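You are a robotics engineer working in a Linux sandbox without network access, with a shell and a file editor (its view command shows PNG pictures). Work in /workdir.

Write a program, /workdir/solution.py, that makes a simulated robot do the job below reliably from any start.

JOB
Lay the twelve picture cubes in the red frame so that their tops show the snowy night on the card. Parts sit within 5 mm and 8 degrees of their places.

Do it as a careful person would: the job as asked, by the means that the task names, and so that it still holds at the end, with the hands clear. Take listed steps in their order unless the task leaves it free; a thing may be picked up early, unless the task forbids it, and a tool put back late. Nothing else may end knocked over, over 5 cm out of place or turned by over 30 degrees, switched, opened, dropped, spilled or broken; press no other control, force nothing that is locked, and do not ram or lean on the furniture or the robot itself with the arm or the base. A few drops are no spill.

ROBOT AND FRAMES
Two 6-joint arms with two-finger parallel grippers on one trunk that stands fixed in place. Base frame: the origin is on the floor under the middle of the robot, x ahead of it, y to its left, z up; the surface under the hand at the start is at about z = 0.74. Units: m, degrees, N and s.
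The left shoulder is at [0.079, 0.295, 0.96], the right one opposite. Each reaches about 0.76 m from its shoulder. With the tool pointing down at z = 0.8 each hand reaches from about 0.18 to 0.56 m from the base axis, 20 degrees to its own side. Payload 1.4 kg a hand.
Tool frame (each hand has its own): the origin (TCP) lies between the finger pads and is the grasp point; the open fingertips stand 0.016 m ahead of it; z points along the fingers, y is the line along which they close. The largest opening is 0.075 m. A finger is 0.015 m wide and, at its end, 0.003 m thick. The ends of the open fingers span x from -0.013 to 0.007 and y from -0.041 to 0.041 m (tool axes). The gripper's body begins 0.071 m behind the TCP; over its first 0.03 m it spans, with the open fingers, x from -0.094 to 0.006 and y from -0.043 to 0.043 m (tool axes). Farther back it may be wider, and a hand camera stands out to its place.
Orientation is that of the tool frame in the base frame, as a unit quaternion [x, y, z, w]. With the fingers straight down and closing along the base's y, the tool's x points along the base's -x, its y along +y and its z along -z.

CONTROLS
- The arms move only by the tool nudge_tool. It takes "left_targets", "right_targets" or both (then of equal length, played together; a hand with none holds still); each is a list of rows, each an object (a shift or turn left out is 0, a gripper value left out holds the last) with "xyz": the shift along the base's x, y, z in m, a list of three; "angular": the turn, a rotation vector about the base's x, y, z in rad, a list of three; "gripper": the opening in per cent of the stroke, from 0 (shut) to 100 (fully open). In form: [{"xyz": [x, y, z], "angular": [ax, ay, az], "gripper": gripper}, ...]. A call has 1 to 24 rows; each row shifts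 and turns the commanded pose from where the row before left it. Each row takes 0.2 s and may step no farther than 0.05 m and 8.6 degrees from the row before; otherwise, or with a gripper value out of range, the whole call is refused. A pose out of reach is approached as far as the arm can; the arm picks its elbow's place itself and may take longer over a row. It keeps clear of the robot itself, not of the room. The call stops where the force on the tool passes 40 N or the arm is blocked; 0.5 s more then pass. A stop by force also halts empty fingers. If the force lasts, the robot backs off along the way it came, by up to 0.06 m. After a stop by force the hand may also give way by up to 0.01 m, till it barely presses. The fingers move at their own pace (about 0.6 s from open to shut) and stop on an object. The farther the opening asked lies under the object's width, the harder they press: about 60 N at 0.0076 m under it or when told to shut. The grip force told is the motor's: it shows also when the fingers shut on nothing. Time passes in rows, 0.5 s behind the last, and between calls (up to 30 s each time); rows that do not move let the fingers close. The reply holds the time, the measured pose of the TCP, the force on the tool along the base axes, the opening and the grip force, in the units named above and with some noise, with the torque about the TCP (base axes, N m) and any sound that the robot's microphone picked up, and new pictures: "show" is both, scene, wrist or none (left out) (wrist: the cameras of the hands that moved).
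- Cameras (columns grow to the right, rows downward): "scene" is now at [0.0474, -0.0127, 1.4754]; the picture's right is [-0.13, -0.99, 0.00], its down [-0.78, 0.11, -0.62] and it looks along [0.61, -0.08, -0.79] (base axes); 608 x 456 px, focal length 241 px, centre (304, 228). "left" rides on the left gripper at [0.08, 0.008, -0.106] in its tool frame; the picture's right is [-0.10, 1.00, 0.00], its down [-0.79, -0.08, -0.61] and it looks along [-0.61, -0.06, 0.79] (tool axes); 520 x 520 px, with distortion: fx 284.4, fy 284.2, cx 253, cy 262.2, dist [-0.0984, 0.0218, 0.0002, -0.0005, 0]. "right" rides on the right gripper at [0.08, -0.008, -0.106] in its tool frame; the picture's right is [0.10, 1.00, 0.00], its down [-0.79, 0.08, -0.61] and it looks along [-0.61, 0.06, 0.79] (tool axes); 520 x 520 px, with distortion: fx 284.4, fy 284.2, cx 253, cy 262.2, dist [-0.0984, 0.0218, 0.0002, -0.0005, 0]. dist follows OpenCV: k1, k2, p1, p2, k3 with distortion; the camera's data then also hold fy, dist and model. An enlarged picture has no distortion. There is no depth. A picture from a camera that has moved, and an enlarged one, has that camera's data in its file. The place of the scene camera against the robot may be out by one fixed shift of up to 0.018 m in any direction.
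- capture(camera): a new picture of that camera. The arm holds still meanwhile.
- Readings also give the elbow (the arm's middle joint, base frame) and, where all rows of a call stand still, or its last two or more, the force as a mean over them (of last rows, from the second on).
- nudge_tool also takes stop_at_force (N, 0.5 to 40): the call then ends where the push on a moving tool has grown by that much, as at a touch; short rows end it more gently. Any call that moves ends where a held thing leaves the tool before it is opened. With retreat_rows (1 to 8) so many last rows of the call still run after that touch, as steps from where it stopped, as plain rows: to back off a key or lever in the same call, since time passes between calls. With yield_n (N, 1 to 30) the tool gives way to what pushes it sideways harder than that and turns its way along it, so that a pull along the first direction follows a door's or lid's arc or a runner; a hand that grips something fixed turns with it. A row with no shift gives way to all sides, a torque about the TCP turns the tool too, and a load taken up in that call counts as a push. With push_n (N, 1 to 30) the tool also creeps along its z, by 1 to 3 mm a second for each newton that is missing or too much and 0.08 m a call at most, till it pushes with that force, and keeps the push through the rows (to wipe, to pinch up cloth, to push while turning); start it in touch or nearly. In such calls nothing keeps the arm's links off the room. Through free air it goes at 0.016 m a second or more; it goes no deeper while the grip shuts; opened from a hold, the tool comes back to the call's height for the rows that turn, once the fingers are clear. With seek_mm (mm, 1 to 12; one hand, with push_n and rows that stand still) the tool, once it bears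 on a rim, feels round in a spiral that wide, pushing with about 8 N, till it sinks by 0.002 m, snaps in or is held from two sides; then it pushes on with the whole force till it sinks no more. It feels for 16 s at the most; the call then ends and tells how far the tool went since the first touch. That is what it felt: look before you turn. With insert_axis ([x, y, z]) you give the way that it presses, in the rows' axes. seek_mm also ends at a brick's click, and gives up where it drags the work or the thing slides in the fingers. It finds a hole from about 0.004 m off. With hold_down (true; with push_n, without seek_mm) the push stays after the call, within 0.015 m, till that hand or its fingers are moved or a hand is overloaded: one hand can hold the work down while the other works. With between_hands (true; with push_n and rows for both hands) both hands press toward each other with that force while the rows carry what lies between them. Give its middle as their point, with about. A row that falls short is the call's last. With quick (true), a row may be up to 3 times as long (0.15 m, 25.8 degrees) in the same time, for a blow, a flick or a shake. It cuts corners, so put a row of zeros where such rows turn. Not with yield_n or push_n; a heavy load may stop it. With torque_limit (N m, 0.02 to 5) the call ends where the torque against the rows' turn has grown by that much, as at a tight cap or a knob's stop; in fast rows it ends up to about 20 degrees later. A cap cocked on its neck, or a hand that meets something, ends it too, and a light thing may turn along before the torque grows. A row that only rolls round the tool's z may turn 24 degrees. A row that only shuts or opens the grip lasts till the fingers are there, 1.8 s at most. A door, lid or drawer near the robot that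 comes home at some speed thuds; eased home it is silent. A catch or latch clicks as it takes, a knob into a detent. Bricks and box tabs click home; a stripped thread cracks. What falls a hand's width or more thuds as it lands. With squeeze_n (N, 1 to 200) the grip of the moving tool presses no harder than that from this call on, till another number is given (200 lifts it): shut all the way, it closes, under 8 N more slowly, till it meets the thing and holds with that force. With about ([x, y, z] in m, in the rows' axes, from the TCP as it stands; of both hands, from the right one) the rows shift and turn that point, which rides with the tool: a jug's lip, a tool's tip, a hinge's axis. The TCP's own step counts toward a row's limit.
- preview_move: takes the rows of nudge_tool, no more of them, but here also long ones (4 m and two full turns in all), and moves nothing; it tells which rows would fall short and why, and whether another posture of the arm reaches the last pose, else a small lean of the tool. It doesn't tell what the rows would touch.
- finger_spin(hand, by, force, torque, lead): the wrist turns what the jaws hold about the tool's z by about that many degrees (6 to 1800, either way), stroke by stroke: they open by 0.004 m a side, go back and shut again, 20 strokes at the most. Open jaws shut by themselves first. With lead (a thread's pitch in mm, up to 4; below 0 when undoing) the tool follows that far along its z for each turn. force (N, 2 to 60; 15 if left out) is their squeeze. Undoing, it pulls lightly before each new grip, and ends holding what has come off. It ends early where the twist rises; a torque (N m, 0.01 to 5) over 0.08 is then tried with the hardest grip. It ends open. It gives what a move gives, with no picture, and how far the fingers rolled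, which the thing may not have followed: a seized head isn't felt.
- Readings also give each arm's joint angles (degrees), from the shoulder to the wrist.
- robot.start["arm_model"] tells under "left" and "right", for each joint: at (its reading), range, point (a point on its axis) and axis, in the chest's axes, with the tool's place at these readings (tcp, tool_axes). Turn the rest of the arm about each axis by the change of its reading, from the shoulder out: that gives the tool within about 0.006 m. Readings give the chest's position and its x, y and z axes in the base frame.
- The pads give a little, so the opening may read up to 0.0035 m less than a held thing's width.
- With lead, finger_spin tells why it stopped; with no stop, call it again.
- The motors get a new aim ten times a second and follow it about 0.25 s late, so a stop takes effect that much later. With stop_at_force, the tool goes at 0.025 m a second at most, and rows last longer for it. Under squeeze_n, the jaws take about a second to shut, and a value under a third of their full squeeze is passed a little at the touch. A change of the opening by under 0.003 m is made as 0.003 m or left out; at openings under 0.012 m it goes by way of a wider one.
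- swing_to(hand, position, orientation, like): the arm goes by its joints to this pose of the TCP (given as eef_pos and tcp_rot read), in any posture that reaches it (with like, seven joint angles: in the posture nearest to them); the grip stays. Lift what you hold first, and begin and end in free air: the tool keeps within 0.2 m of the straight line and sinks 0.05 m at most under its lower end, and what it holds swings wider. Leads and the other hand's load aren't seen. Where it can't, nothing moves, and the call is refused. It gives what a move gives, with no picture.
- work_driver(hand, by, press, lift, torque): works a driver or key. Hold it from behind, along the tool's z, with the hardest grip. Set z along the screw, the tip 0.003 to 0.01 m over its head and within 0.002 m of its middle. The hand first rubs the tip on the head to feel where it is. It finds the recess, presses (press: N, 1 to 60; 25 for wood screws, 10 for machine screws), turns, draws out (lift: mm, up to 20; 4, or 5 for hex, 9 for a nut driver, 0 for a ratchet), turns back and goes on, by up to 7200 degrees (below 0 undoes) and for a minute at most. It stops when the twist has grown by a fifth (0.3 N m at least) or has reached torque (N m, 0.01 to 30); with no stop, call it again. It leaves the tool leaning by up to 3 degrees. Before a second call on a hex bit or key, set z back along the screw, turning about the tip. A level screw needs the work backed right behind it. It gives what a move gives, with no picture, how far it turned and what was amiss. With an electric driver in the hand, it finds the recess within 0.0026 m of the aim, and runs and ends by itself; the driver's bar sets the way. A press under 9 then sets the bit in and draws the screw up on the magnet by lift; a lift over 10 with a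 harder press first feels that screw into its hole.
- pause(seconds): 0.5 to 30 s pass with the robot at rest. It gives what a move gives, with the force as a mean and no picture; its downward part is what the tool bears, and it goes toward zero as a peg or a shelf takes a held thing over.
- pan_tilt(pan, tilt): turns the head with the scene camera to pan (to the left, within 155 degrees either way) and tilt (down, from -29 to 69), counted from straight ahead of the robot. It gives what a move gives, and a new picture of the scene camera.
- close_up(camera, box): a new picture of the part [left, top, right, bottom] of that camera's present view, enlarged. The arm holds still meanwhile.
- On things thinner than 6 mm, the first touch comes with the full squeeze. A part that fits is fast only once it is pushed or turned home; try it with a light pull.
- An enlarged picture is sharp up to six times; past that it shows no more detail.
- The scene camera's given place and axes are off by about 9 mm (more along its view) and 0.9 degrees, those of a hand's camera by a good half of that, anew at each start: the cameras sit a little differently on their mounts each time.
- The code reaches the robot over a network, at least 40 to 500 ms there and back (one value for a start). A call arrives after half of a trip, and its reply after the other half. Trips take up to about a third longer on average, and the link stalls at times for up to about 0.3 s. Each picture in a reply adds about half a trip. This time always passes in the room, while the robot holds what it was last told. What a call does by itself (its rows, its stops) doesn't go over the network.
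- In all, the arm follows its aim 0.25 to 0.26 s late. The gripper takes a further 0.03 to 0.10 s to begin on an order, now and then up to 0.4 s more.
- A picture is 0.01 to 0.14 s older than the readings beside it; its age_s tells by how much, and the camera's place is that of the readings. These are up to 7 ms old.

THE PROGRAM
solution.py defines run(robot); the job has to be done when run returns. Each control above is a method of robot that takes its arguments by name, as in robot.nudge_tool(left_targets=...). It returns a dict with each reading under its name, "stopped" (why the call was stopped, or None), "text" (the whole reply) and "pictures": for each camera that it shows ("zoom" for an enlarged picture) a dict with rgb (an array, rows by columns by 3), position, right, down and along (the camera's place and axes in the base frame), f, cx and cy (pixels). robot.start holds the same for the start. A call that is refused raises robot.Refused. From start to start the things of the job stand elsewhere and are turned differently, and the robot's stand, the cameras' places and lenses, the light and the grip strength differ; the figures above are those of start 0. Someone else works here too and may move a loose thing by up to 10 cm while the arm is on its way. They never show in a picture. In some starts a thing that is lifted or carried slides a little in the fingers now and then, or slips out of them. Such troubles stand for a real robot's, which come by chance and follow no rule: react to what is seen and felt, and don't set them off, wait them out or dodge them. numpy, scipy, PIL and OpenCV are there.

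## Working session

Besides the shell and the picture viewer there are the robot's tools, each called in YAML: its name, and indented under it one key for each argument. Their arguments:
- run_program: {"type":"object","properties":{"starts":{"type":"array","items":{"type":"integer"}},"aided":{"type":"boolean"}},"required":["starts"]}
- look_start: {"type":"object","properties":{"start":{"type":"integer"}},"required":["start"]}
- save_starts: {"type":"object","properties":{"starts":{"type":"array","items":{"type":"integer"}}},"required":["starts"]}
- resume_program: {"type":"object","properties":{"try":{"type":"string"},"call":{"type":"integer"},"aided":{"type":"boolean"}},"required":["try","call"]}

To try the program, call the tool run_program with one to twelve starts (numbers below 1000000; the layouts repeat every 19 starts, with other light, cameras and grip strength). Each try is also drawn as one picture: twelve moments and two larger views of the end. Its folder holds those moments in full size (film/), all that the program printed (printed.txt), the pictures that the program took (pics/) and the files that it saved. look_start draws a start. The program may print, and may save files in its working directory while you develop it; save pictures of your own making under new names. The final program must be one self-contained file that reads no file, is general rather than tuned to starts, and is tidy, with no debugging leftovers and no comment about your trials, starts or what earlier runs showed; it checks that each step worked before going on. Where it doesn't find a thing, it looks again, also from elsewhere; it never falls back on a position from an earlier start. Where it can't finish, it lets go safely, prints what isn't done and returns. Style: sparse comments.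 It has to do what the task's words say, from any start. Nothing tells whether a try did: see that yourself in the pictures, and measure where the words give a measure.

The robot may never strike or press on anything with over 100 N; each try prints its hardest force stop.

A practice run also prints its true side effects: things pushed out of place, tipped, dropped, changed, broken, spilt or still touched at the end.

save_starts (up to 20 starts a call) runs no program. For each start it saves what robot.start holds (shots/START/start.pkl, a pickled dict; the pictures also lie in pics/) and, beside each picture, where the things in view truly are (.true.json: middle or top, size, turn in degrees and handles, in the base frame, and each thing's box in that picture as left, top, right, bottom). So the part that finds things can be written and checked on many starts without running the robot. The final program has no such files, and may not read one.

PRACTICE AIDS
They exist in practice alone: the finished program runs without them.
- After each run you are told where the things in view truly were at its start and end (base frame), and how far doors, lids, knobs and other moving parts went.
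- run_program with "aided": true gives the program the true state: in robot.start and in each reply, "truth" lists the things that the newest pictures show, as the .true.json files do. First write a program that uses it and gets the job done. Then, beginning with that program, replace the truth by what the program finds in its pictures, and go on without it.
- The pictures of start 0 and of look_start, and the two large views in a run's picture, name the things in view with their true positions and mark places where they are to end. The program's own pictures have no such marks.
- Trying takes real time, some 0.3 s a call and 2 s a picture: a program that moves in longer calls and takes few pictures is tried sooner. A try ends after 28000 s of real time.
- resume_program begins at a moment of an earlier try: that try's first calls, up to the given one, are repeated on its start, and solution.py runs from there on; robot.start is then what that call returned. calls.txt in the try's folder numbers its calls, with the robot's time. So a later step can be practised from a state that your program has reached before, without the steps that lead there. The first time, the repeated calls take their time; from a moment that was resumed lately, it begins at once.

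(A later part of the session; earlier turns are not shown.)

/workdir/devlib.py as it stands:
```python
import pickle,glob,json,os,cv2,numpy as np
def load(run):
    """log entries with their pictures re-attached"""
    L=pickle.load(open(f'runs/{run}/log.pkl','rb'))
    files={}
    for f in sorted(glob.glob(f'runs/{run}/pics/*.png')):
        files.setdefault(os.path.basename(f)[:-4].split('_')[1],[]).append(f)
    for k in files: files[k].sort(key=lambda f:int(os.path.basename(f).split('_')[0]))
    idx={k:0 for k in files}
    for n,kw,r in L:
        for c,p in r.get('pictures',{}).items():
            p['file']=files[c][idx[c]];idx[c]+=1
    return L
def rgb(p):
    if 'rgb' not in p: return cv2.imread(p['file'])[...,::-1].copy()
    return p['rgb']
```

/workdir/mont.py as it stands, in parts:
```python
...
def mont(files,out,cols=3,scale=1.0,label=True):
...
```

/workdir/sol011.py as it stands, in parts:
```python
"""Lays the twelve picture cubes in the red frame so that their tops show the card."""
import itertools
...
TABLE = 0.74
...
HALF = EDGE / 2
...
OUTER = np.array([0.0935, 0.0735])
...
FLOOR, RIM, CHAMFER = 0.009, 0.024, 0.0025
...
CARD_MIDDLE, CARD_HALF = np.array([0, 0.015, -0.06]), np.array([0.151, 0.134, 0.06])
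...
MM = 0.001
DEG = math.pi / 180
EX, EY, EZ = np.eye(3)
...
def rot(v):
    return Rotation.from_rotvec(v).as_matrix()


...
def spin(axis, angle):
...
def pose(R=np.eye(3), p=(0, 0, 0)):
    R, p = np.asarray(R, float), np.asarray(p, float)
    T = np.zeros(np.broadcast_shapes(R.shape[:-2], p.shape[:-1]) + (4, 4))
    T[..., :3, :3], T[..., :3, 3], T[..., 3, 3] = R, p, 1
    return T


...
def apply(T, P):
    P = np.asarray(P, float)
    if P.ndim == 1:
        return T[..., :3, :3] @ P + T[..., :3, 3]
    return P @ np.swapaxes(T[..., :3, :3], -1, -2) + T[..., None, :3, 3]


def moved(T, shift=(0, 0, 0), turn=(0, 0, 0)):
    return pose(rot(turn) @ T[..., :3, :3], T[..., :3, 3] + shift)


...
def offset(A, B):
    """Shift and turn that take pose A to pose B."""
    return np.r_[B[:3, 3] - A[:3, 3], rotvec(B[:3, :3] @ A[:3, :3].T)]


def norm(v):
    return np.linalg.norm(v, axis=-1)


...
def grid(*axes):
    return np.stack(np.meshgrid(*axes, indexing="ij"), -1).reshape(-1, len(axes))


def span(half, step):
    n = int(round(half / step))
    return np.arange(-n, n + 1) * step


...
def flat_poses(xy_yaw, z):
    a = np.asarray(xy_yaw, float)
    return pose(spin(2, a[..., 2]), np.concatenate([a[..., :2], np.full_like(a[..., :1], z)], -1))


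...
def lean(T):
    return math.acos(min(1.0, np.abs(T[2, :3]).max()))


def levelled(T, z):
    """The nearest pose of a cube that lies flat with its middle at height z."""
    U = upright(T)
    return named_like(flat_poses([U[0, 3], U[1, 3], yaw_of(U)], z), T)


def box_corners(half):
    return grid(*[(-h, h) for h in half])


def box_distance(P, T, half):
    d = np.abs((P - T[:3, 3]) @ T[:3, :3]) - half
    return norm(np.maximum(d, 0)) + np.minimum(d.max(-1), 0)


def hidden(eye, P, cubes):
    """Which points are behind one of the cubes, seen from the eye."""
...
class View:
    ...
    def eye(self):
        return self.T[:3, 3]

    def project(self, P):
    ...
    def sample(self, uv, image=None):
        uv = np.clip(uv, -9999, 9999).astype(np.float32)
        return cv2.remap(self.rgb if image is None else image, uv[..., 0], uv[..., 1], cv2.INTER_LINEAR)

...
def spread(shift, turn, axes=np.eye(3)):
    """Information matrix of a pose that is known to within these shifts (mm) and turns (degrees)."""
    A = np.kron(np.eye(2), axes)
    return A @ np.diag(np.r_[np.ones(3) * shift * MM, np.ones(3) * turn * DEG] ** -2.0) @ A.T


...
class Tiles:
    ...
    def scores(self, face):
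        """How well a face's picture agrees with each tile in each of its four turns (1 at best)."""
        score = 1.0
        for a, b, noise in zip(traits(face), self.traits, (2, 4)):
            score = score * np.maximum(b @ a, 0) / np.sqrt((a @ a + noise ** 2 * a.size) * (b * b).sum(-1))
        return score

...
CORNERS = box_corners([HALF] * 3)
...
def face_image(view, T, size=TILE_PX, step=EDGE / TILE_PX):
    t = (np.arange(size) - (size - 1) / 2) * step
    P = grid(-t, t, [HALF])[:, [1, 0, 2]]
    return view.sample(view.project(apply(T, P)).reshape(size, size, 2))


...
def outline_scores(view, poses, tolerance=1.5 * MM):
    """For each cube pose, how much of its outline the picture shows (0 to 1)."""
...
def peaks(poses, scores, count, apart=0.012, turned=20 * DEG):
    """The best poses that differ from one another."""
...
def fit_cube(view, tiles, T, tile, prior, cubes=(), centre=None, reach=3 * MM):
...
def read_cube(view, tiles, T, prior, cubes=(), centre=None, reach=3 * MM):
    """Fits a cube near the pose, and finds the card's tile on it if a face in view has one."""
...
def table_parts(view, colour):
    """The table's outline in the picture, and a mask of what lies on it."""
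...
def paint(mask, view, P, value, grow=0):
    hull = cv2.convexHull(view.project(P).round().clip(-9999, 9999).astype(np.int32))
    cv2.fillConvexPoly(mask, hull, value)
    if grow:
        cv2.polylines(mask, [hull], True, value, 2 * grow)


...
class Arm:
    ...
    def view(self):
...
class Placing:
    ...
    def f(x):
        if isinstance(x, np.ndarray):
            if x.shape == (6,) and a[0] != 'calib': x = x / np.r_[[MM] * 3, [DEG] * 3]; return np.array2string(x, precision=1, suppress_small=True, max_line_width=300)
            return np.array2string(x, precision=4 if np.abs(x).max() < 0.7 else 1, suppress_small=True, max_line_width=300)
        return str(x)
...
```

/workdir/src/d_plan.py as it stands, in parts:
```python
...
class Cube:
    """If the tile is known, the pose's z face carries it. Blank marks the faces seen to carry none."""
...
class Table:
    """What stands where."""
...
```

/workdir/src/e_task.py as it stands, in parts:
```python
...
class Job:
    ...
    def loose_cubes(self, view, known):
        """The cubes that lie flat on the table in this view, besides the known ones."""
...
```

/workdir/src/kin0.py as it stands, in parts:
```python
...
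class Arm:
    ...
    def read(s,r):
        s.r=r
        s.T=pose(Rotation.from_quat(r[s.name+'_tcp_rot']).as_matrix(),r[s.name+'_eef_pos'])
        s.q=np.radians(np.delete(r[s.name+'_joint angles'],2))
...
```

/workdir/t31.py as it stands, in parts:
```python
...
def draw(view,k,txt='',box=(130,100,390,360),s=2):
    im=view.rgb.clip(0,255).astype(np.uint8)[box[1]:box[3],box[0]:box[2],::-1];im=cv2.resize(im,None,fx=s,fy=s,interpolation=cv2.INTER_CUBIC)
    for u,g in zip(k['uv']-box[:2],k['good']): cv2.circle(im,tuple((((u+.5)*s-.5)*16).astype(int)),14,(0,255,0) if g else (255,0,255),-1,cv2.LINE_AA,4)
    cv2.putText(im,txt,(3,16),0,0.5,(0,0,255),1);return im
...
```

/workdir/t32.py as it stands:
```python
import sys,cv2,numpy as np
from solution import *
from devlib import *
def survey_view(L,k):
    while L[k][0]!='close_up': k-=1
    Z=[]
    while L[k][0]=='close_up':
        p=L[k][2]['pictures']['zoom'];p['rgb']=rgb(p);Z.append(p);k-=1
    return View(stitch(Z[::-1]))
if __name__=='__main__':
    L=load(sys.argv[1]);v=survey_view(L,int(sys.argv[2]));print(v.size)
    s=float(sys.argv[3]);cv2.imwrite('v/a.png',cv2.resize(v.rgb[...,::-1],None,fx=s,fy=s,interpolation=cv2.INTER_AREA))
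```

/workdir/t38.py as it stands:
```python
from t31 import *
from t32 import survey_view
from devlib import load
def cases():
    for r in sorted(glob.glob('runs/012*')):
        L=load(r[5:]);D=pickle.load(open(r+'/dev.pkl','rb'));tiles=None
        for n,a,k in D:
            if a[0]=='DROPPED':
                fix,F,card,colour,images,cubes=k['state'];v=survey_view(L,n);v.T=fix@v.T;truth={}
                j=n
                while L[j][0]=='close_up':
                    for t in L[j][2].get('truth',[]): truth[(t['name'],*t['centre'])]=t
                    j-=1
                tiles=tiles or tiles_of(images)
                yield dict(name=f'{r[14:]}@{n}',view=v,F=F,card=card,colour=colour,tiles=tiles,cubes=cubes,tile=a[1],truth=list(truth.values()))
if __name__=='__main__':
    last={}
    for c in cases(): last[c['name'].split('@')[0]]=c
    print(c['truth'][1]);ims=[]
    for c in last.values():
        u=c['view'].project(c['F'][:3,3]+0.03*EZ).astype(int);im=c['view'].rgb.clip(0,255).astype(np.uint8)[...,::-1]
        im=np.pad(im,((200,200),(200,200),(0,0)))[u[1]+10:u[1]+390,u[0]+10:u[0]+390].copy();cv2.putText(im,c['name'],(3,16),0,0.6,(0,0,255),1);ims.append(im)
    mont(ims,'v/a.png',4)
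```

View /workdir/v/a.png

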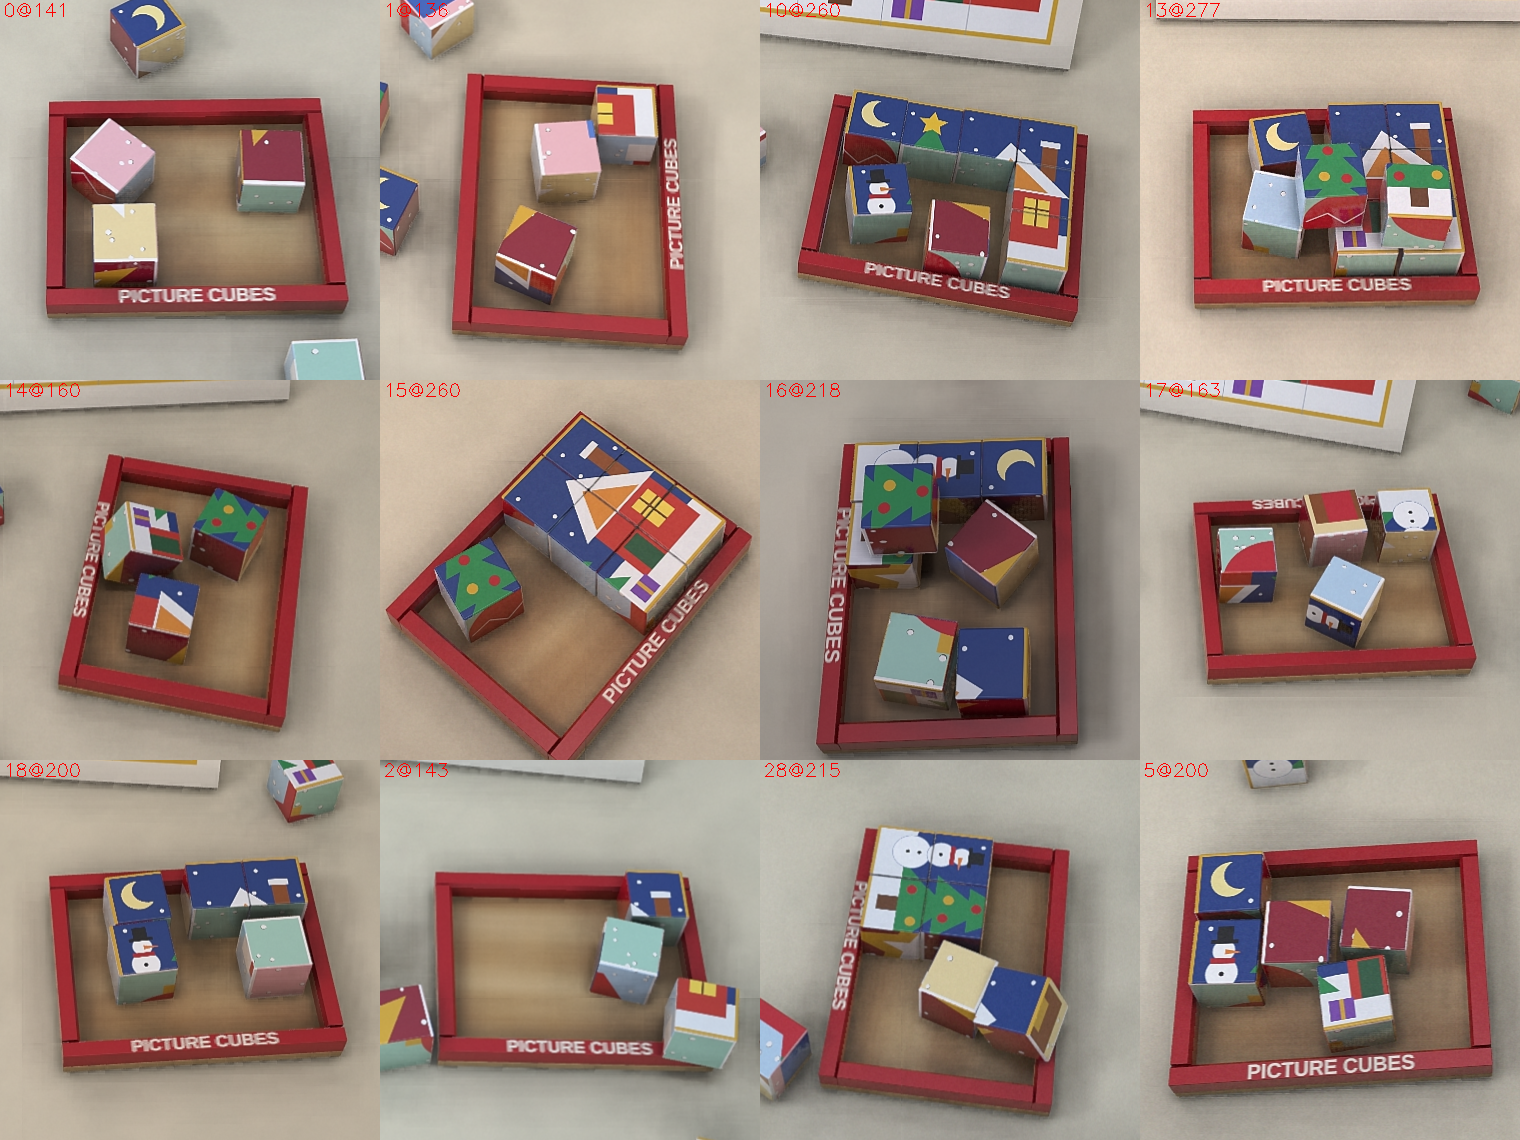

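```bash
cd /workdir && cat > t39.py <<'E'
from t38 import *
import time
SHELL=grid(*[span(HALF-1.5*MM,(HALF-1.5*MM)/3)]*3);SHELL=SHELL[np.abs(SHELL).max(1)>0.015]
def rests(table,eye,T):
    """Places along the line of sight at which a cube would rest on what is known."""
    ray=(T[:3,3]-eye)/(T[2,3]-eye[2])
    poses=pose(T[:3,:3],T[:3,3]+(TABLE+np.arange(0.014,0.085,MM)-T[2,3])[:,None]*ray)
    P=apply(poses,SHELL)
    boxes=table.boxes()+[(table.frame,(*OUTER,FLOOR))]
    free=np.min([box_distance(P,*b) for b in boxes]+[P[...,2]-TABLE],(0,2))>0
    return [moved(X,1*MM*ray) for X in poses[1:][free[1:]&~free[:-1]]]
def any_candidates(view,clutter,z):
    inside=cv2.distanceTransform(clutter,cv2.DIST_L2,3)
    P=grid(np.arange(0.15,0.86,0.0035),np.arange(-0.75,0.75,0.0035),[z])
    uv=view.project(P);depth=view.sample(uv.reshape(-1,1,2)[:,0].reshape(203,-1,2),inside).ravel()*((P-view.eye)@view.T[:3,2])/view.f[0]
    P=P[depth>0.01];out=[]
    for tilt in grid(np.arange(0,45,11),(0,12,24),[0])*DEG:
        R=spin(2,np.arange(0,360,9)*DEG if tilt.any() else np.arange(0,90,5)*DEG)@rot(tilt)
        poses=pose(R[:,None],P).reshape(-1,4,4)
        out+=peaks(poses,outline_scores(view,poses,2*MM),4 if tilt.any() else 16,0.008,12*DEG)
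    return out,len(P)
def strays(view,tiles,table,colour):
    clutter=table_parts(view,colour)[1]
    paint(clutter,view,apply(table.card@pose(p=CARD_MIDDLE*(1,1,0)),box_corners(CARD_HALF*(1,1,0))),0,2)
    plain=[c for c in table.cubes if c.tile is not None and tiles.scores(face_image(view,c.T))[c.tile,0]>0.8]
    for c in table.cubes:
        if not c.seated: paint(clutter,view,apply(c.T,0.6*CORNERS),0)
    middles=np.array([apply(c.T,HALF*EZ) for c in plain]).reshape(-1,3)
    for c in plain: paint(clutter,view,apply(c.T,CORNERS[1::2]*(.4,.4,1)),0)
    cands,n=any_candidates(view,clutter,TABLE+0.04);found=[];others=[c.T for c in table.cubes]
    for sc,T in cands:
        T=fit_cube(view,tiles,T,None,spread(5,6),reach=4*MM).T
        if lean(T)<5*DEG: T=levelled(T,T[2,3])
        for X in rests(table,view.eye,T):
            if hidden(view.eye,middles,[X]).any(): continue
            s=read_cube(view,tiles,X,spread((3,3,1),(3,3,4) if lean(X)>DEG else (.5,.5,4)),others);s.sc=sc
            s.o=outline_scores(view,s.T[None])[0]
            if all(c.tile!=s.tile for c in table.cubes) or s.tile is None: found.append(s)
    return found,n
if __name__=='__main__':
  ims=[];part=int(sys.argv[1])
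  for i,c in enumerate(cases()):
    if i%2!=part: continue
    v=c['view'];table=Table(c['F'],c['card'],None);job=Job.__new__(Job);job.table=table;job.tiles=c['tiles'];job.colour=c['colour'];t0=time.time()
    for T,tile,seated in c['cubes']:
        if seated: table.cubes.append(Cube(T,tile));table.cubes[-1].seated=True
    table.cubes+=job.loose_cubes(v,list(table.cubes))
    tr=[t for t in c['truth'] if 'frame' in t['name']][0];off=c['F'][:3,3]-np.r_[tr['centre'][:2],TABLE]
    tc=[t for t in c['truth'] if t['name']=='picture cube'];TP=np.array([t['centre'] for t in tc])+off
    miss=[j for j in range(len(tc)) if min(norm(k.T[:3,3]-TP[j]) for k in table.cubes)>0.015]
    false=[k.T[:3,3].round(3).tolist() for k in table.cubes if norm(k.T[:3,3]-TP).min()>0.015]
    if not miss: print(c['name'],'none missing',false);continue
    found,n=strays(v,c['tiles'],table,c['colour']);found.sort(key=lambda s:-(s.merit+s.o));keep=[]
    for s in found:
        if not any(norm(v.project(s.T[:3,3])-v.project(k.T[:3,3]))<35 for k in keep): keep.append(s)
    print(c['name'],len(miss),'false',false,n,f'{time.time()-t0:.0f}s',[(round(TP[j][2],3),tc[j]['tilt']) for j in miss])
    for s in keep[:len(miss)+1]:
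        d=norm(s.T[:3,3]-TP[miss]);print(f"     {'OK ' if d.min()<0.006 else 'bad'} {d.min()*1000:.0f}mm z {s.T[2,3]:.3f} lean {lean(s.T)/DEG:.0f} sup {s.support:.2f} o {s.o:.2f} tile {s.tile} {s.match:.2f}")
E
export OMP_NUM_THREADS=1 OPENBLAS_NUM_THREADS=1; (timeout 560 python3 t39.py 0 > v/o0 2>&1 & timeout 560 python3 t39.py 1 > v/o1 2>&1; wait); cat v/o0 v/o1
```

```text
0@70 1 false [] 1832 8s [(np.float64(0.769), 90)]
     OK  5mm z 0.773 lean 7 sup 0.96 o 0.64 tile None 0.00
     bad 74mm z 0.793 lean 25 sup 0.74 o 0.54 tile None 0.00
0@117 2 false [] 1838 8s [(np.float64(0.769), 90), (np.float64(0.769), 180)]
     OK  4mm z 0.771 lean 6 sup 0.96 o 0.68 tile None 0.00
     OK  1mm z 0.769 lean 0 sup 0.94 o 0.67 tile None 0.00
     bad 74mm z 0.793 lean 25 sup 0.72 o 0.55 tile None 0.00
1@69 1 false [] 1865 9s [(np.float64(0.769), 0)]
     OK  2mm z 0.771 lean 1 sup 0.99 o 0.69 tile 11 0.99
     bad 82mm z 0.791 lean 44 sup 0.68 o 0.49 tile None 0.00
1@113 2 false [] 1864 8s [(np.float64(0.769), 180), (np.float64(0.769), 0)]
     OK  6mm z 0.773 lean 9 sup 0.84 o 0.69 tile 11 0.95
     OK  1mm z 0.769 lean 0 sup 0.97 o 0.65 tile None 0.00
     bad 48mm z 0.791 lean 44 sup 0.72 o 0.57 tile None 0.00
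10@216 1 false [] 1933 8s [(np.float64(0.769), 90)]
     bad 6mm z 0.774 lean 20 sup 0.84 o 0.53 tile None 0.00
     bad 68mm z 0.798 lean 42 sup 0.75 o 0.54 tile None 0.00
10@260 2 false [] 1932 9s [(np.float64(0.769), 0), (np.float64(0.769), 90)]
     OK  2mm z 0.769 lean 0 sup 0.99 o 0.62 tile 4 0.98
     OK  4mm z 0.773 lean 12 sup 0.87 o 0.61 tile None 0.00
     bad 67mm z 0.798 lean 42 sup 0.79 o 0.53 tile None 0.00
13@229 2 false [] 1638 8s [(np.float64(0.769), 0), (np.float64(0.769), 90)]
     OK  1mm z 0.769 lean 0 sup 0.90 o 0.53 tile 0 0.98
     OK  1mm z 0.769 lean 0 sup 0.97 o 0.75 tile None 0.00
     bad 49mm z 0.792 lean 43 sup 0.79 o 0.57 tile None 0.00
13@277 4 false [] 2060 9s [(np.float64(0.769), 0), (np.float64(0.769), 90), (np.float64(0.809), 0), (np.float64(0.809), 0)]
     OK  1mm z 0.809 lean 0 sup 0.98 o 0.65 tile 5 0.99
     OK  2mm z 0.809 lean 0 sup 0.98 o 0.61 tile 9 0.98
     bad 52mm z 0.792 lean 44 sup 0.83 o 0.60 tile None 0.00
     OK  1mm z 0.769 lean 0 sup 0.86 o 0.56 tile None 0.00
     bad 10mm z 0.777 lean 43 sup 0.71 o 0.52 tile None 0.00
14@113 2 false [] 1838 10s [(np.float64(0.769), 0), (np.float64(0.769), 0)]
     OK  1mm z 0.769 lean 0 sup 0.99 o 0.64 tile 6 0.99
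     OK  0mm z 0.769 lean 0 sup 1.00 o 0.59 tile 5 0.98
     bad 65mm z 0.786 lean 22 sup 0.74 o 0.44 tile None 0.00
14@160 3 false [] 1838 8s [(np.float64(0.769), 0), (np.float64(0.769), 0), (np.float64(0.776), 26)]
     OK  1mm z 0.769 lean 0 sup 0.98 o 0.66 tile 6 0.99
     OK  0mm z 0.769 lean 0 sup 1.00 o 0.56 tile 5 0.98
     OK  1mm z 0.775 lean 26 sup 0.93 o 0.53 tile 10 0.97
     bad 43mm z 0.788 lean 42 sup 0.72 o 0.54 tile None 0.00
15@260 2 false [] 3712 13s [(np.float64(0.76), 180), (np.float64(0.769), 0)]
     OK  2mm z 0.769 lean 0 sup 0.99 o 0.70 tile 5 0.99
     bad 33mm z 0.789 lean 23 sup 0.56 o 0.56 tile None 0.00
     bad 114mm z 0.813 lean 16 sup 0.68 o 0.43 tile None 0.00
16@171 2 false [] 2561 11s [(np.float64(0.809), 0), (np.float64(0.769), 90)]
     OK  3mm z 0.809 lean 0 sup 1.00 o 0.60 tile 5 0.99
     OK  3mm z 0.769 lean 0 sup 0.97 o 0.59 tile None 0.00
     bad 68mm z 0.813 lean 39 sup 0.80 o 0.54 tile None 0.00
16@218 4 false [] 2562 11s [(np.float64(0.769), 0), (np.float64(0.809), 0), (np.float64(0.769), 90), (np.float64(0.769), 90)]
     OK  3mm z 0.809 lean 0 sup 1.00 o 0.59 tile 5 0.99
     OK  3mm z 0.769 lean 0 sup 0.92 o 0.65 tile 2 0.93
     OK  3mm z 0.769 lean 0 sup 0.90 o 0.60 tile None 0.00
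     OK  3mm z 0.769 lean 0 sup 0.92 o 0.48 tile None 0.00
     bad 60mm z 0.813 lean 28 sup 0.74 o 0.58 tile None 0.00
17@118 2 false [] 1927 9s [(np.float64(0.769), 90), (np.float64(0.769), 90)]
     OK  2mm z 0.769 lean 0 sup 0.99 o 0.77 tile 4 0.73
     OK  1mm z 0.769 lean 0 sup 0.97 o 0.55 tile None 0.00
     bad 90mm z 0.792 lean 37 sup 0.56 o 0.55 tile None 0.00
17@163 3 false [] 1931 9s [(np.float64(0.769), 90), (np.float64(0.769), 90), (np.float64(0.769), 90)]
     OK  2mm z 0.769 lean 0 sup 0.89 o 0.71 tile 6 0.90
     OK  2mm z 0.769 lean 0 sup 0.98 o 0.78 tile 4 0.73
     OK  1mm z 0.769 lean 0 sup 0.90 o 0.50 tile None 0.00
     bad 32mm z 0.792 lean 42 sup 0.62 o 0.53 tile None 0.00
18@150 2 false [] 2059 9s [(np.float64(0.769), 0), (np.float64(0.769), 90)]
     OK  2mm z 0.769 lean 0 sup 1.00 o 0.62 tile 4 0.98
     OK  3mm z 0.771 lean 2 sup 1.00 o 0.69 tile None 0.00
     bad 54mm z 0.791 lean 29 sup 0.62 o 0.58 tile None 0.00
18@200 3 false [] 2053 10s [(np.float64(0.769), 0), (np.float64(0.769), 0), (np.float64(0.769), 90)]
     OK  2mm z 0.769 lean 0 sup 0.99 o 0.57 tile 4 0.98
     OK  2mm z 0.769 lean 0 sup 0.90 o 0.53 tile 0 0.98
     OK  3mm z 0.772 lean 3 sup 0.99 o 0.68 tile None 0.00
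     bad 46mm z 0.792 lean 43 sup 0.80 o 0.62 tile None 0.00
2@119 2 false [] 2047 9s [(np.float64(0.769), 90), (np.float64(0.784), 0)]
     OK  4mm z 0.784 lean 0 sup 0.99 o 0.69 tile 11 0.99
     OK  4mm z 0.769 lean 0 sup 0.92 o 0.70 tile None 0.00
     bad 29mm z 0.797 lean 17 sup 0.68 o 0.52 tile None 0.00
28@142 none missing []
28@189 1 false [] 1475 8s [(np.float64(0.769), 90)]
     OK  2mm z 0.771 lean 1 sup 0.96 o 0.67 tile None 0.00
     bad 93mm z 0.776 lean 33 sup 0.82 o 0.62 tile None 0.00
5@132 1 false [] 1643 8s [(np.float64(0.769), 90)]
     bad 8mm z 0.777 lean 29 sup 0.90 o 0.59 tile None 0.00
     bad 68mm z 0.806 lean 37 sup 0.46 o 0.45 tile 2 0.55
5@177 2 false [] 1751 9s [(np.float64(0.769), 90), (np.float64(0.769), 0)]
     OK  1mm z 0.769 lean 0 sup 0.98 o 0.65 tile 10 0.99
     bad 82mm z 0.813 lean 13 sup 0.85 o 0.53 tile None 0.00
     bad 55mm z 0.791 lean 28 sup 0.73 o 0.58 tile None 0.00
0@93 2 false [] 1836 8s [(np.float64(0.769), 90), (np.float64(0.769), 180)]
     OK  1mm z 0.769 lean 0 sup 0.94 o 0.67 tile None 0.00
     OK  4mm z 0.772 lean 7 sup 0.92 o 0.65 tile None 0.00
     bad 74mm z 0.795 lean 33 sup 0.71 o 0.53 tile None 0.00
0@141 3 false [] 1836 8s [(np.float64(0.769), 90), (np.float64(0.769), 90), (np.float64(0.769), 180)]
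     OK  1mm z 0.769 lean 0 sup 0.96 o 0.78 tile None 0.00
     OK  4mm z 0.772 lean 6 sup 0.95 o 0.64 tile None 0.00
     OK  0mm z 0.769 lean 0 sup 0.83 o 0.58 tile None 0.00
     bad 64mm z 0.780 lean 25 sup 0.75 o 0.52 tile None 0.00
1@90 2 false [] 1862 8s [(np.float64(0.769), 180), (np.float64(0.769), 0)]
     OK  6mm z 0.773 lean 9 sup 0.84 o 0.70 tile 11 0.95
     OK  1mm z 0.769 lean 0 sup 0.97 o 0.65 tile None 0.00
     bad 50mm z 0.790 lean 32 sup 0.67 o 0.59 tile None 0.00
1@136 3 false [] 1865 8s [(np.float64(0.769), 180), (np.float64(0.769), 90), (np.float64(0.769), 0)]
     OK  1mm z 0.769 lean 0 sup 0.89 o 0.56 tile 11 0.99
     OK  1mm z 0.769 lean 0 sup 0.88 o 0.53 tile 6 0.83
     OK  1mm z 0.769 lean 0 sup 0.98 o 0.65 tile None 0.00
     bad 48mm z 0.791 lean 44 sup 0.72 o 0.57 tile None 0.00
10@237 2 false [] 1935 8s [(np.float64(0.769), 0), (np.float64(0.769), 90)]
     OK  2mm z 0.769 lean 0 sup 0.99 o 0.61 tile 4 0.98
     OK  2mm z 0.771 lean 5 sup 0.90 o 0.58 tile None 0.00
     bad 67mm z 0.798 lean 42 sup 0.82 o 0.54 tile None 0.00
13@206 1 false [] 1637 8s [(np.float64(0.769), 90)]
     OK  1mm z 0.769 lean 0 sup 0.96 o 0.74 tile None 0.00
     bad 115mm z 0.801 lean 45 sup 0.79 o 0.54 tile None 0.00
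13@254 3 false [] 2071 10s [(np.float64(0.769), 0), (np.float64(0.769), 90), (np.float64(0.809), 0)]
     OK  2mm z 0.809 lean 0 sup 0.98 o 0.63 tile 9 0.98
     OK  1mm z 0.769 lean 0 sup 0.89 o 0.53 tile 0 0.98
     OK  1mm z 0.769 lean 0 sup 0.96 o 0.76 tile None 0.00
     bad 49mm z 0.792 lean 43 sup 0.79 o 0.58 tile None 0.00
14@89 1 false [] 1842 9s [(np.float64(0.769), 0)]
     OK  0mm z 0.769 lean 0 sup 0.99 o 0.65 tile 6 0.99
     bad 65mm z 0.786 lean 22 sup 0.71 o 0.44 tile None 0.00
14@136 3 false [] 1840 8s [(np.float64(0.769), 0), (np.float64(0.769), 0), (np.float64(0.776), 26)]
     OK  1mm z 0.769 lean 0 sup 0.97 o 0.65 tile 6 0.99
     OK  0mm z 0.769 lean 0 sup 1.00 o 0.56 tile 5 0.98
     OK  1mm z 0.775 lean 25 sup 0.93 o 0.53 tile 10 0.97
     bad 43mm z 0.788 lean 42 sup 0.75 o 0.54 tile None 0.00
15@237 1 false [] 3644 13s [(np.float64(0.769), 0)]
     OK  2mm z 0.769 lean 0 sup 0.99 o 0.70 tile 5 0.99
     bad 561mm z 0.770 lean 35 sup 0.70 o 0.48 tile None 0.00
16@146 1 false [] 2561 11s [(np.float64(0.809), 0)]
     OK  3mm z 0.809 lean 0 sup 1.00 o 0.60 tile 5 0.99
     bad 68mm z 0.813 lean 39 sup 0.82 o 0.54 tile None 0.00
16@194 3 false [] 2561 11s [(np.float64(0.809), 0), (np.float64(0.769), 90), (np.float64(0.769), 90)]
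     OK  3mm z 0.809 lean 0 sup 1.00 o 0.59 tile 5 0.99
     OK  3mm z 0.769 lean 0 sup 0.97 o 0.58 tile None 0.00
     OK  6mm z 0.774 lean 8 sup 0.86 o 0.63 tile None 0.00
     bad 55mm z 0.813 lean 29 sup 0.92 o 0.56 tile None 0.00
17@96 1 false [] 1897 9s [(np.float64(0.769), 90)]
     OK  1mm z 0.769 lean 0 sup 0.98 o 0.77 tile 4 0.72
     bad 100mm z 0.792 lean 42 sup 0.62 o 0.52 tile None 0.00
17@140 2 false [] 1917 9s [(np.float64(0.769), 90), (np.float64(0.769), 90)]
     OK  2mm z 0.769 lean 0 sup 0.98 o 0.77 tile 4 0.73
     OK  1mm z 0.769 lean 0 sup 0.96 o 0.54 tile None 0.00
     bad 90mm z 0.792 lean 37 sup 0.60 o 0.55 tile None 0.00
18@128 1 false [] 2060 9s [(np.float64(0.769), 90)]
     OK  1mm z 0.769 lean 0 sup 1.00 o 0.67 tile None 0.00
     bad 146mm z 0.788 lean 27 sup 0.67 o 0.48 tile None 0.00
18@174 3 false [] 2058 9s [(np.float64(0.769), 0), (np.float64(0.769), 0), (np.float64(0.769), 90)]
     OK  2mm z 0.769 lean 0 sup 0.99 o 0.57 tile 4 0.98
     OK  2mm z 0.769 lean 0 sup 0.90 o 0.53 tile 0 0.98
     OK  3mm z 0.771 lean 1 sup 1.00 o 0.69 tile None 0.00
     bad 46mm z 0.792 lean 43 sup 0.79 o 0.62 tile None 0.00
2@95 1 false [] 1978 9s [(np.float64(0.769), 90)]
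     OK  4mm z 0.769 lean 0 sup 0.95 o 0.70 tile None 0.00
     bad 29mm z 0.797 lean 17 sup 0.68 o 0.51 tile None 0.00
2@143 2 false [] 2071 9s [(np.float64(0.769), 90), (np.float64(0.784), 0)]
     OK  4mm z 0.784 lean 0 sup 0.99 o 0.69 tile 11 0.99
     OK  4mm z 0.769 lean 0 sup 0.95 o 0.70 tile None 0.00
     bad 29mm z 0.797 lean 17 sup 0.68 o 0.52 tile None 0.00
28@166 none missing []
28@215 2 false [] 1492 8s [(np.float64(0.78), 22), (np.float64(0.769), 90)]
     OK  2mm z 0.781 lean 22 sup 0.97 o 0.60 tile 2 0.98
     bad 94mm z 0.776 lean 33 sup 0.81 o 0.62 tile None 0.00
     OK  1mm z 0.769 lean 0 sup 0.81 o 0.58 tile None 0.00
5@153 1 false [] 1753 8s [(np.float64(0.769), 90)]
     OK  2mm z 0.771 lean 4 sup 0.96 o 0.54 tile None 0.00
     bad 99mm z 0.813 lean 13 sup 0.82 o 0.53 tile None 0.00
5@200 3 false [] 1760 8s [(np.float64(0.769), 90), (np.float64(0.769), 90), (np.float64(0.769), 0)]
     OK  1mm z 0.769 lean 0 sup 0.99 o 0.66 tile 10 0.99
     bad 8mm z 0.777 lean 29 sup 0.93 o 0.60 tile None 0.00
     bad 65mm z 0.816 lean 45 sup 0.83 o 0.54 tile None 0.00
     OK  1mm z 0.769 lean 0 sup 0.89 o 0.47 tile None 0.00
```

```bash
cd /workdir && python3 - <<'E'
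s=open('t39.py').read()
s=s.replace("""        T=fit_cube(view,tiles,T,None,spread(5,6),reach=4*MM).T
        if lean(T)<5*DEG: T=levelled(T,T[2,3])
""","""        flat=lean(T)<DEG;tilt=0.3 if flat else 4
        T=fit_cube(view,tiles,T,None,spread(5,(tilt,tilt,5)),others,reach=4*MM).T
        if not flat and lean(T)<10*DEG: continue
""").replace("(3,3,4) if lean(X)>DEG else (.5,.5,4)","(tilt,tilt,4)").replace("s.o=outline_scores(view,s.T[None])[0]","s.o=outline_scores(view,s.T[None])[0]+0.25*flat")
s=s.replace("""    print(c['name'],len(miss),'false',false,n,f'{time.time()-t0:.0f}s',[(round(TP[j][2],3),tc[j]['tilt']) for j in miss])
""","""    ok=[norm(s.T[:3,3]-TP[miss]).min()<0.006 for s in keep[:len(miss)]]
    print(c['name'],false,ok,[round(s.merit+s.o,2).item() for s in keep[:len(miss)+1]],[round(s.T[2,3],3).item() for s in keep[:len(miss)]],[round(s.match,2) for s in keep[:len(miss)] if 0<s.match<.8])
    if all(ok): continue
""").replace("ok=[norm(s.T[:3,3]-TP[miss]).min()<0.006 ","ok=[int(norm(s.T[:3,3]-TP[miss]).min()<0.006) ")
open('t39.py','w').write(s)
E
export OMP_NUM_THREADS=1 OPENBLAS_NUM_THREADS=1; (timeout 560 python3 t39.py 0 > v/o0 2>&1 & timeout 560 python3 t39.py 1 > v/o1 2>&1; wait); cat v/o0 v/o1
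```

```text
0@70 [] [1] [1.68, 1.23] [0.769] []
0@117 [] [1, 1] [1.86, 1.7, 1.24] [0.769, 0.769] []
1@69 [] [1] [2.9, 1.27] [0.769] []
1@113 [] [1, 1] [2.7, 1.89, 1.34] [0.769, 0.769] []
10@216 [] [0] [1.48, 1.3] [0.784] []
     bad 19mm z 0.784 lean 0 sup 0.77 o 0.72 tile None 0.00
     bad 66mm z 0.796 lean 42 sup 0.77 o 0.53 tile None 0.00
10@260 [] [1, 0] [2.85, 1.56, 1.39] [0.769, 0.784] []
     OK  2mm z 0.769 lean 0 sup 0.99 o 0.88 tile 4 0.98
     bad 19mm z 0.784 lean 0 sup 0.79 o 0.77 tile None 0.00
     bad 66mm z 0.796 lean 42 sup 0.83 o 0.56 tile None 0.00
13@229 [] [1, 1] [2.67, 1.98, 1.53] [0.769, 0.769] []
13@277 [] [1, 1, 1, 0] [2.88, 2.83, 1.58, 1.56, 1.38] [0.809, 0.809, 0.769, 0.784] []
     OK  1mm z 0.809 lean 0 sup 0.99 o 0.90 tile 5 0.99
     OK  2mm z 0.809 lean 0 sup 0.98 o 0.86 tile 9 0.98
     OK  1mm z 0.769 lean 0 sup 0.79 o 0.79 tile None 0.00
     bad 46mm z 0.784 lean 0 sup 0.79 o 0.77 tile None 0.00
     bad 62mm z 0.784 lean 0 sup 0.65 o 0.73 tile None 0.00
14@113 [] [1, 1] [2.86, 2.81, 1.23] [0.769, 0.769] []
14@160 [] [1, 1, 1] [2.88, 2.79, 2.43, 1.29] [0.769, 0.769, 0.775] []
15@260 [] [1, 0] [2.93, 1.27, 1.2] [0.769, 0.784] []
     OK  2mm z 0.769 lean 0 sup 0.99 o 0.95 tile 5 0.99
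     bad 35mm z 0.784 lean 0 sup 0.66 o 0.61 tile None 0.00
     bad 115mm z 0.812 lean 12 sup 0.71 o 0.49 tile None 0.00
16@171 [] [1, 1] [2.83, 1.8, 1.33] [0.809, 0.769] []
16@218 [] [1, 1, 1, 1] [2.83, 2.56, 1.74, 1.65, 1.29] [0.809, 0.769, 0.769, 0.769] []
17@118 [] [1, 1] [2.74, 1.77, 1.13] [0.769, 0.769] [np.float32(0.73)]
17@163 [] [1, 1, 1] [2.75, 2.74, 1.65, 1.24] [0.769, 0.769, 0.769] [np.float32(0.73)]
18@150 [] [1, 1] [2.83, 1.92, 1.3] [0.769, 0.769] []
18@200 [] [1, 1, 1] [2.78, 2.69, 1.9, 1.43] [0.769, 0.769, 0.769] []
2@119 [] [1, 1] [2.91, 1.88, 1.24] [0.784, 0.769] []
28@142 none missing []
28@189 [] [1] [1.86, 1.44] [0.769] []
5@132 [] [0] [1.48, 1.46] [0.778] []
     bad 9mm z 0.778 lean 30 sup 0.91 o 0.58 tile None 0.00
     bad 68mm z 0.806 lean 37 sup 0.55 o 0.36 tile 2 0.55
5@177 [] [1, 0] [2.87, 1.36, 1.35] [0.769, 0.812] []
     OK  1mm z 0.769 lean 0 sup 0.98 o 0.90 tile 10 0.99
     bad 82mm z 0.812 lean 13 sup 0.84 o 0.52 tile None 0.00
     bad 56mm z 0.791 lean 28 sup 0.74 o 0.61 tile None 0.00
0@93 [] [1, 1] [1.86, 1.7, 1.26] [0.769, 0.769] []
0@141 [] [1, 1, 1] [2.0, 1.71, 1.66, 1.29] [0.769, 0.769, 0.769] []
1@90 [] [1, 1] [2.7, 1.88, 1.34] [0.769, 0.769] []
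1@136 [] [1, 1, 1] [2.69, 2.5, 1.89, 1.45] [0.769, 0.769, 0.769] []
10@237 [] [1, 0] [2.84, 1.54, 1.34] [0.769, 0.784] []
     OK  2mm z 0.769 lean 0 sup 0.99 o 0.87 tile 4 0.98
     bad 19mm z 0.784 lean 0 sup 0.77 o 0.77 tile None 0.00
     bad 66mm z 0.796 lean 42 sup 0.78 o 0.56 tile None 0.00
13@206 [] [1] [1.93, 1.36] [0.769] []
13@254 [] [1, 1, 1] [2.82, 2.67, 1.98, 1.56] [0.809, 0.769, 0.769] []
14@89 [] [1] [2.88, 1.2] [0.769] []
14@136 [] [1, 1, 1] [2.87, 2.78, 2.43, 1.3] [0.769, 0.769, 0.775] []
15@237 [] [1] [2.93, 1.26] [0.769] []
16@146 [] [1] [2.83, 1.36] [0.809] []
16@194 [] [1, 1, 1] [2.83, 1.81, 1.68, 1.48] [0.809, 0.769, 0.769] []
17@96 [] [1] [2.72, 1.14] [0.769] [np.float32(0.72)]
17@140 [] [1, 1] [2.74, 1.75, 1.21] [0.769, 0.769] [np.float32(0.73)]
18@128 [] [1] [1.91, 1.15] [0.769] []
18@174 [] [1, 1, 1] [2.78, 2.69, 1.92, 1.42] [0.769, 0.769, 0.769] []
2@95 [] [1] [1.88, 1.21] [0.769] []
2@143 [] [1, 1] [2.92, 1.89, 1.23] [0.784, 0.769] []
28@166 none missing []
28@215 [] [1, 1] [2.56, 1.61, 1.43] [0.781, 0.769] []
5@153 [] [1] [1.55, 1.4] [0.769] []
5@200 [] [1, 1, 0] [2.88, 1.61, 1.53, 1.3] [0.769, 0.769, 0.777] []
     OK  1mm z 0.769 lean 0 sup 0.99 o 0.91 tile 10 0.99
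     OK  1mm z 0.769 lean 0 sup 0.89 o 0.72 tile None 0.00
     bad 8mm z 0.777 lean 29 sup 0.93 o 0.60 tile None 0.00
     bad 60mm z 0.812 lean 18 sup 0.78 o 0.52 tile None 0.00
```

```bash
cd /workdir && cat > t40.py <<'E'
from t39 import *
ims=[]
for c in cases():
    if c['name'] not in('10@216','5@132','5@153','28@189'): continue
    v=c['view'];F=c['F'];tr=[t for t in c['truth'] if 'frame' in t['name']][0];off=F[:3,3]-np.r_[tr['centre'][:2],TABLE]
    others=[T for T,t,s in c['cubes'] if s]
    for t in c['truth']:
        p=np.array(t['centre'])+off
        if t['name']=='picture cube' and p[2]>0.765 and min(norm(T[:3,3]-p) for T in others)>0.01:
            P=flat_poses(grid(p[0]+span(.003,.001),p[1]+span(.003,.001),np.arange(0,90,2)*DEG),p[2]);sc=outline_scores(v,P);T=P[sc.argmax()]
            s=fit_cube(v,c['tiles'],T,None,spread((3,3,1),(.3,.3,4)),others);print(c['name'],sc.max(),outline_scores(v,P,2*MM).max(),s.support,offset(T,s.T)/U)
            u=v.project(p).astype(int);ims.append(draw(v,DR[-1],c['name'],(u[0]-60,u[1]-60,u[0]+60,u[1]+60),3.2))
mont(ims,'v/a.png',4)
E
python3 t40.py
```

```text
10@216 0.5498417 0.52279955 0.8571428571428571 [ 0.3  0.5  0.  -0.  -0.   0.8]
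28@189 0.6756455 0.6614114 0.9583333333333334 [-0.2 -0.3 -0.1 -0.   0.   0.3]
5@132 0.58927524 0.5680219 0.9583333333333334 [-0.3 -0.7 -0.  -0.1 -0.   0.5]
5@153 0.586337 0.5719098 0.9513888888888888 [-0.3 -0.8 -0.  -0.1 -0.   0.6]
```

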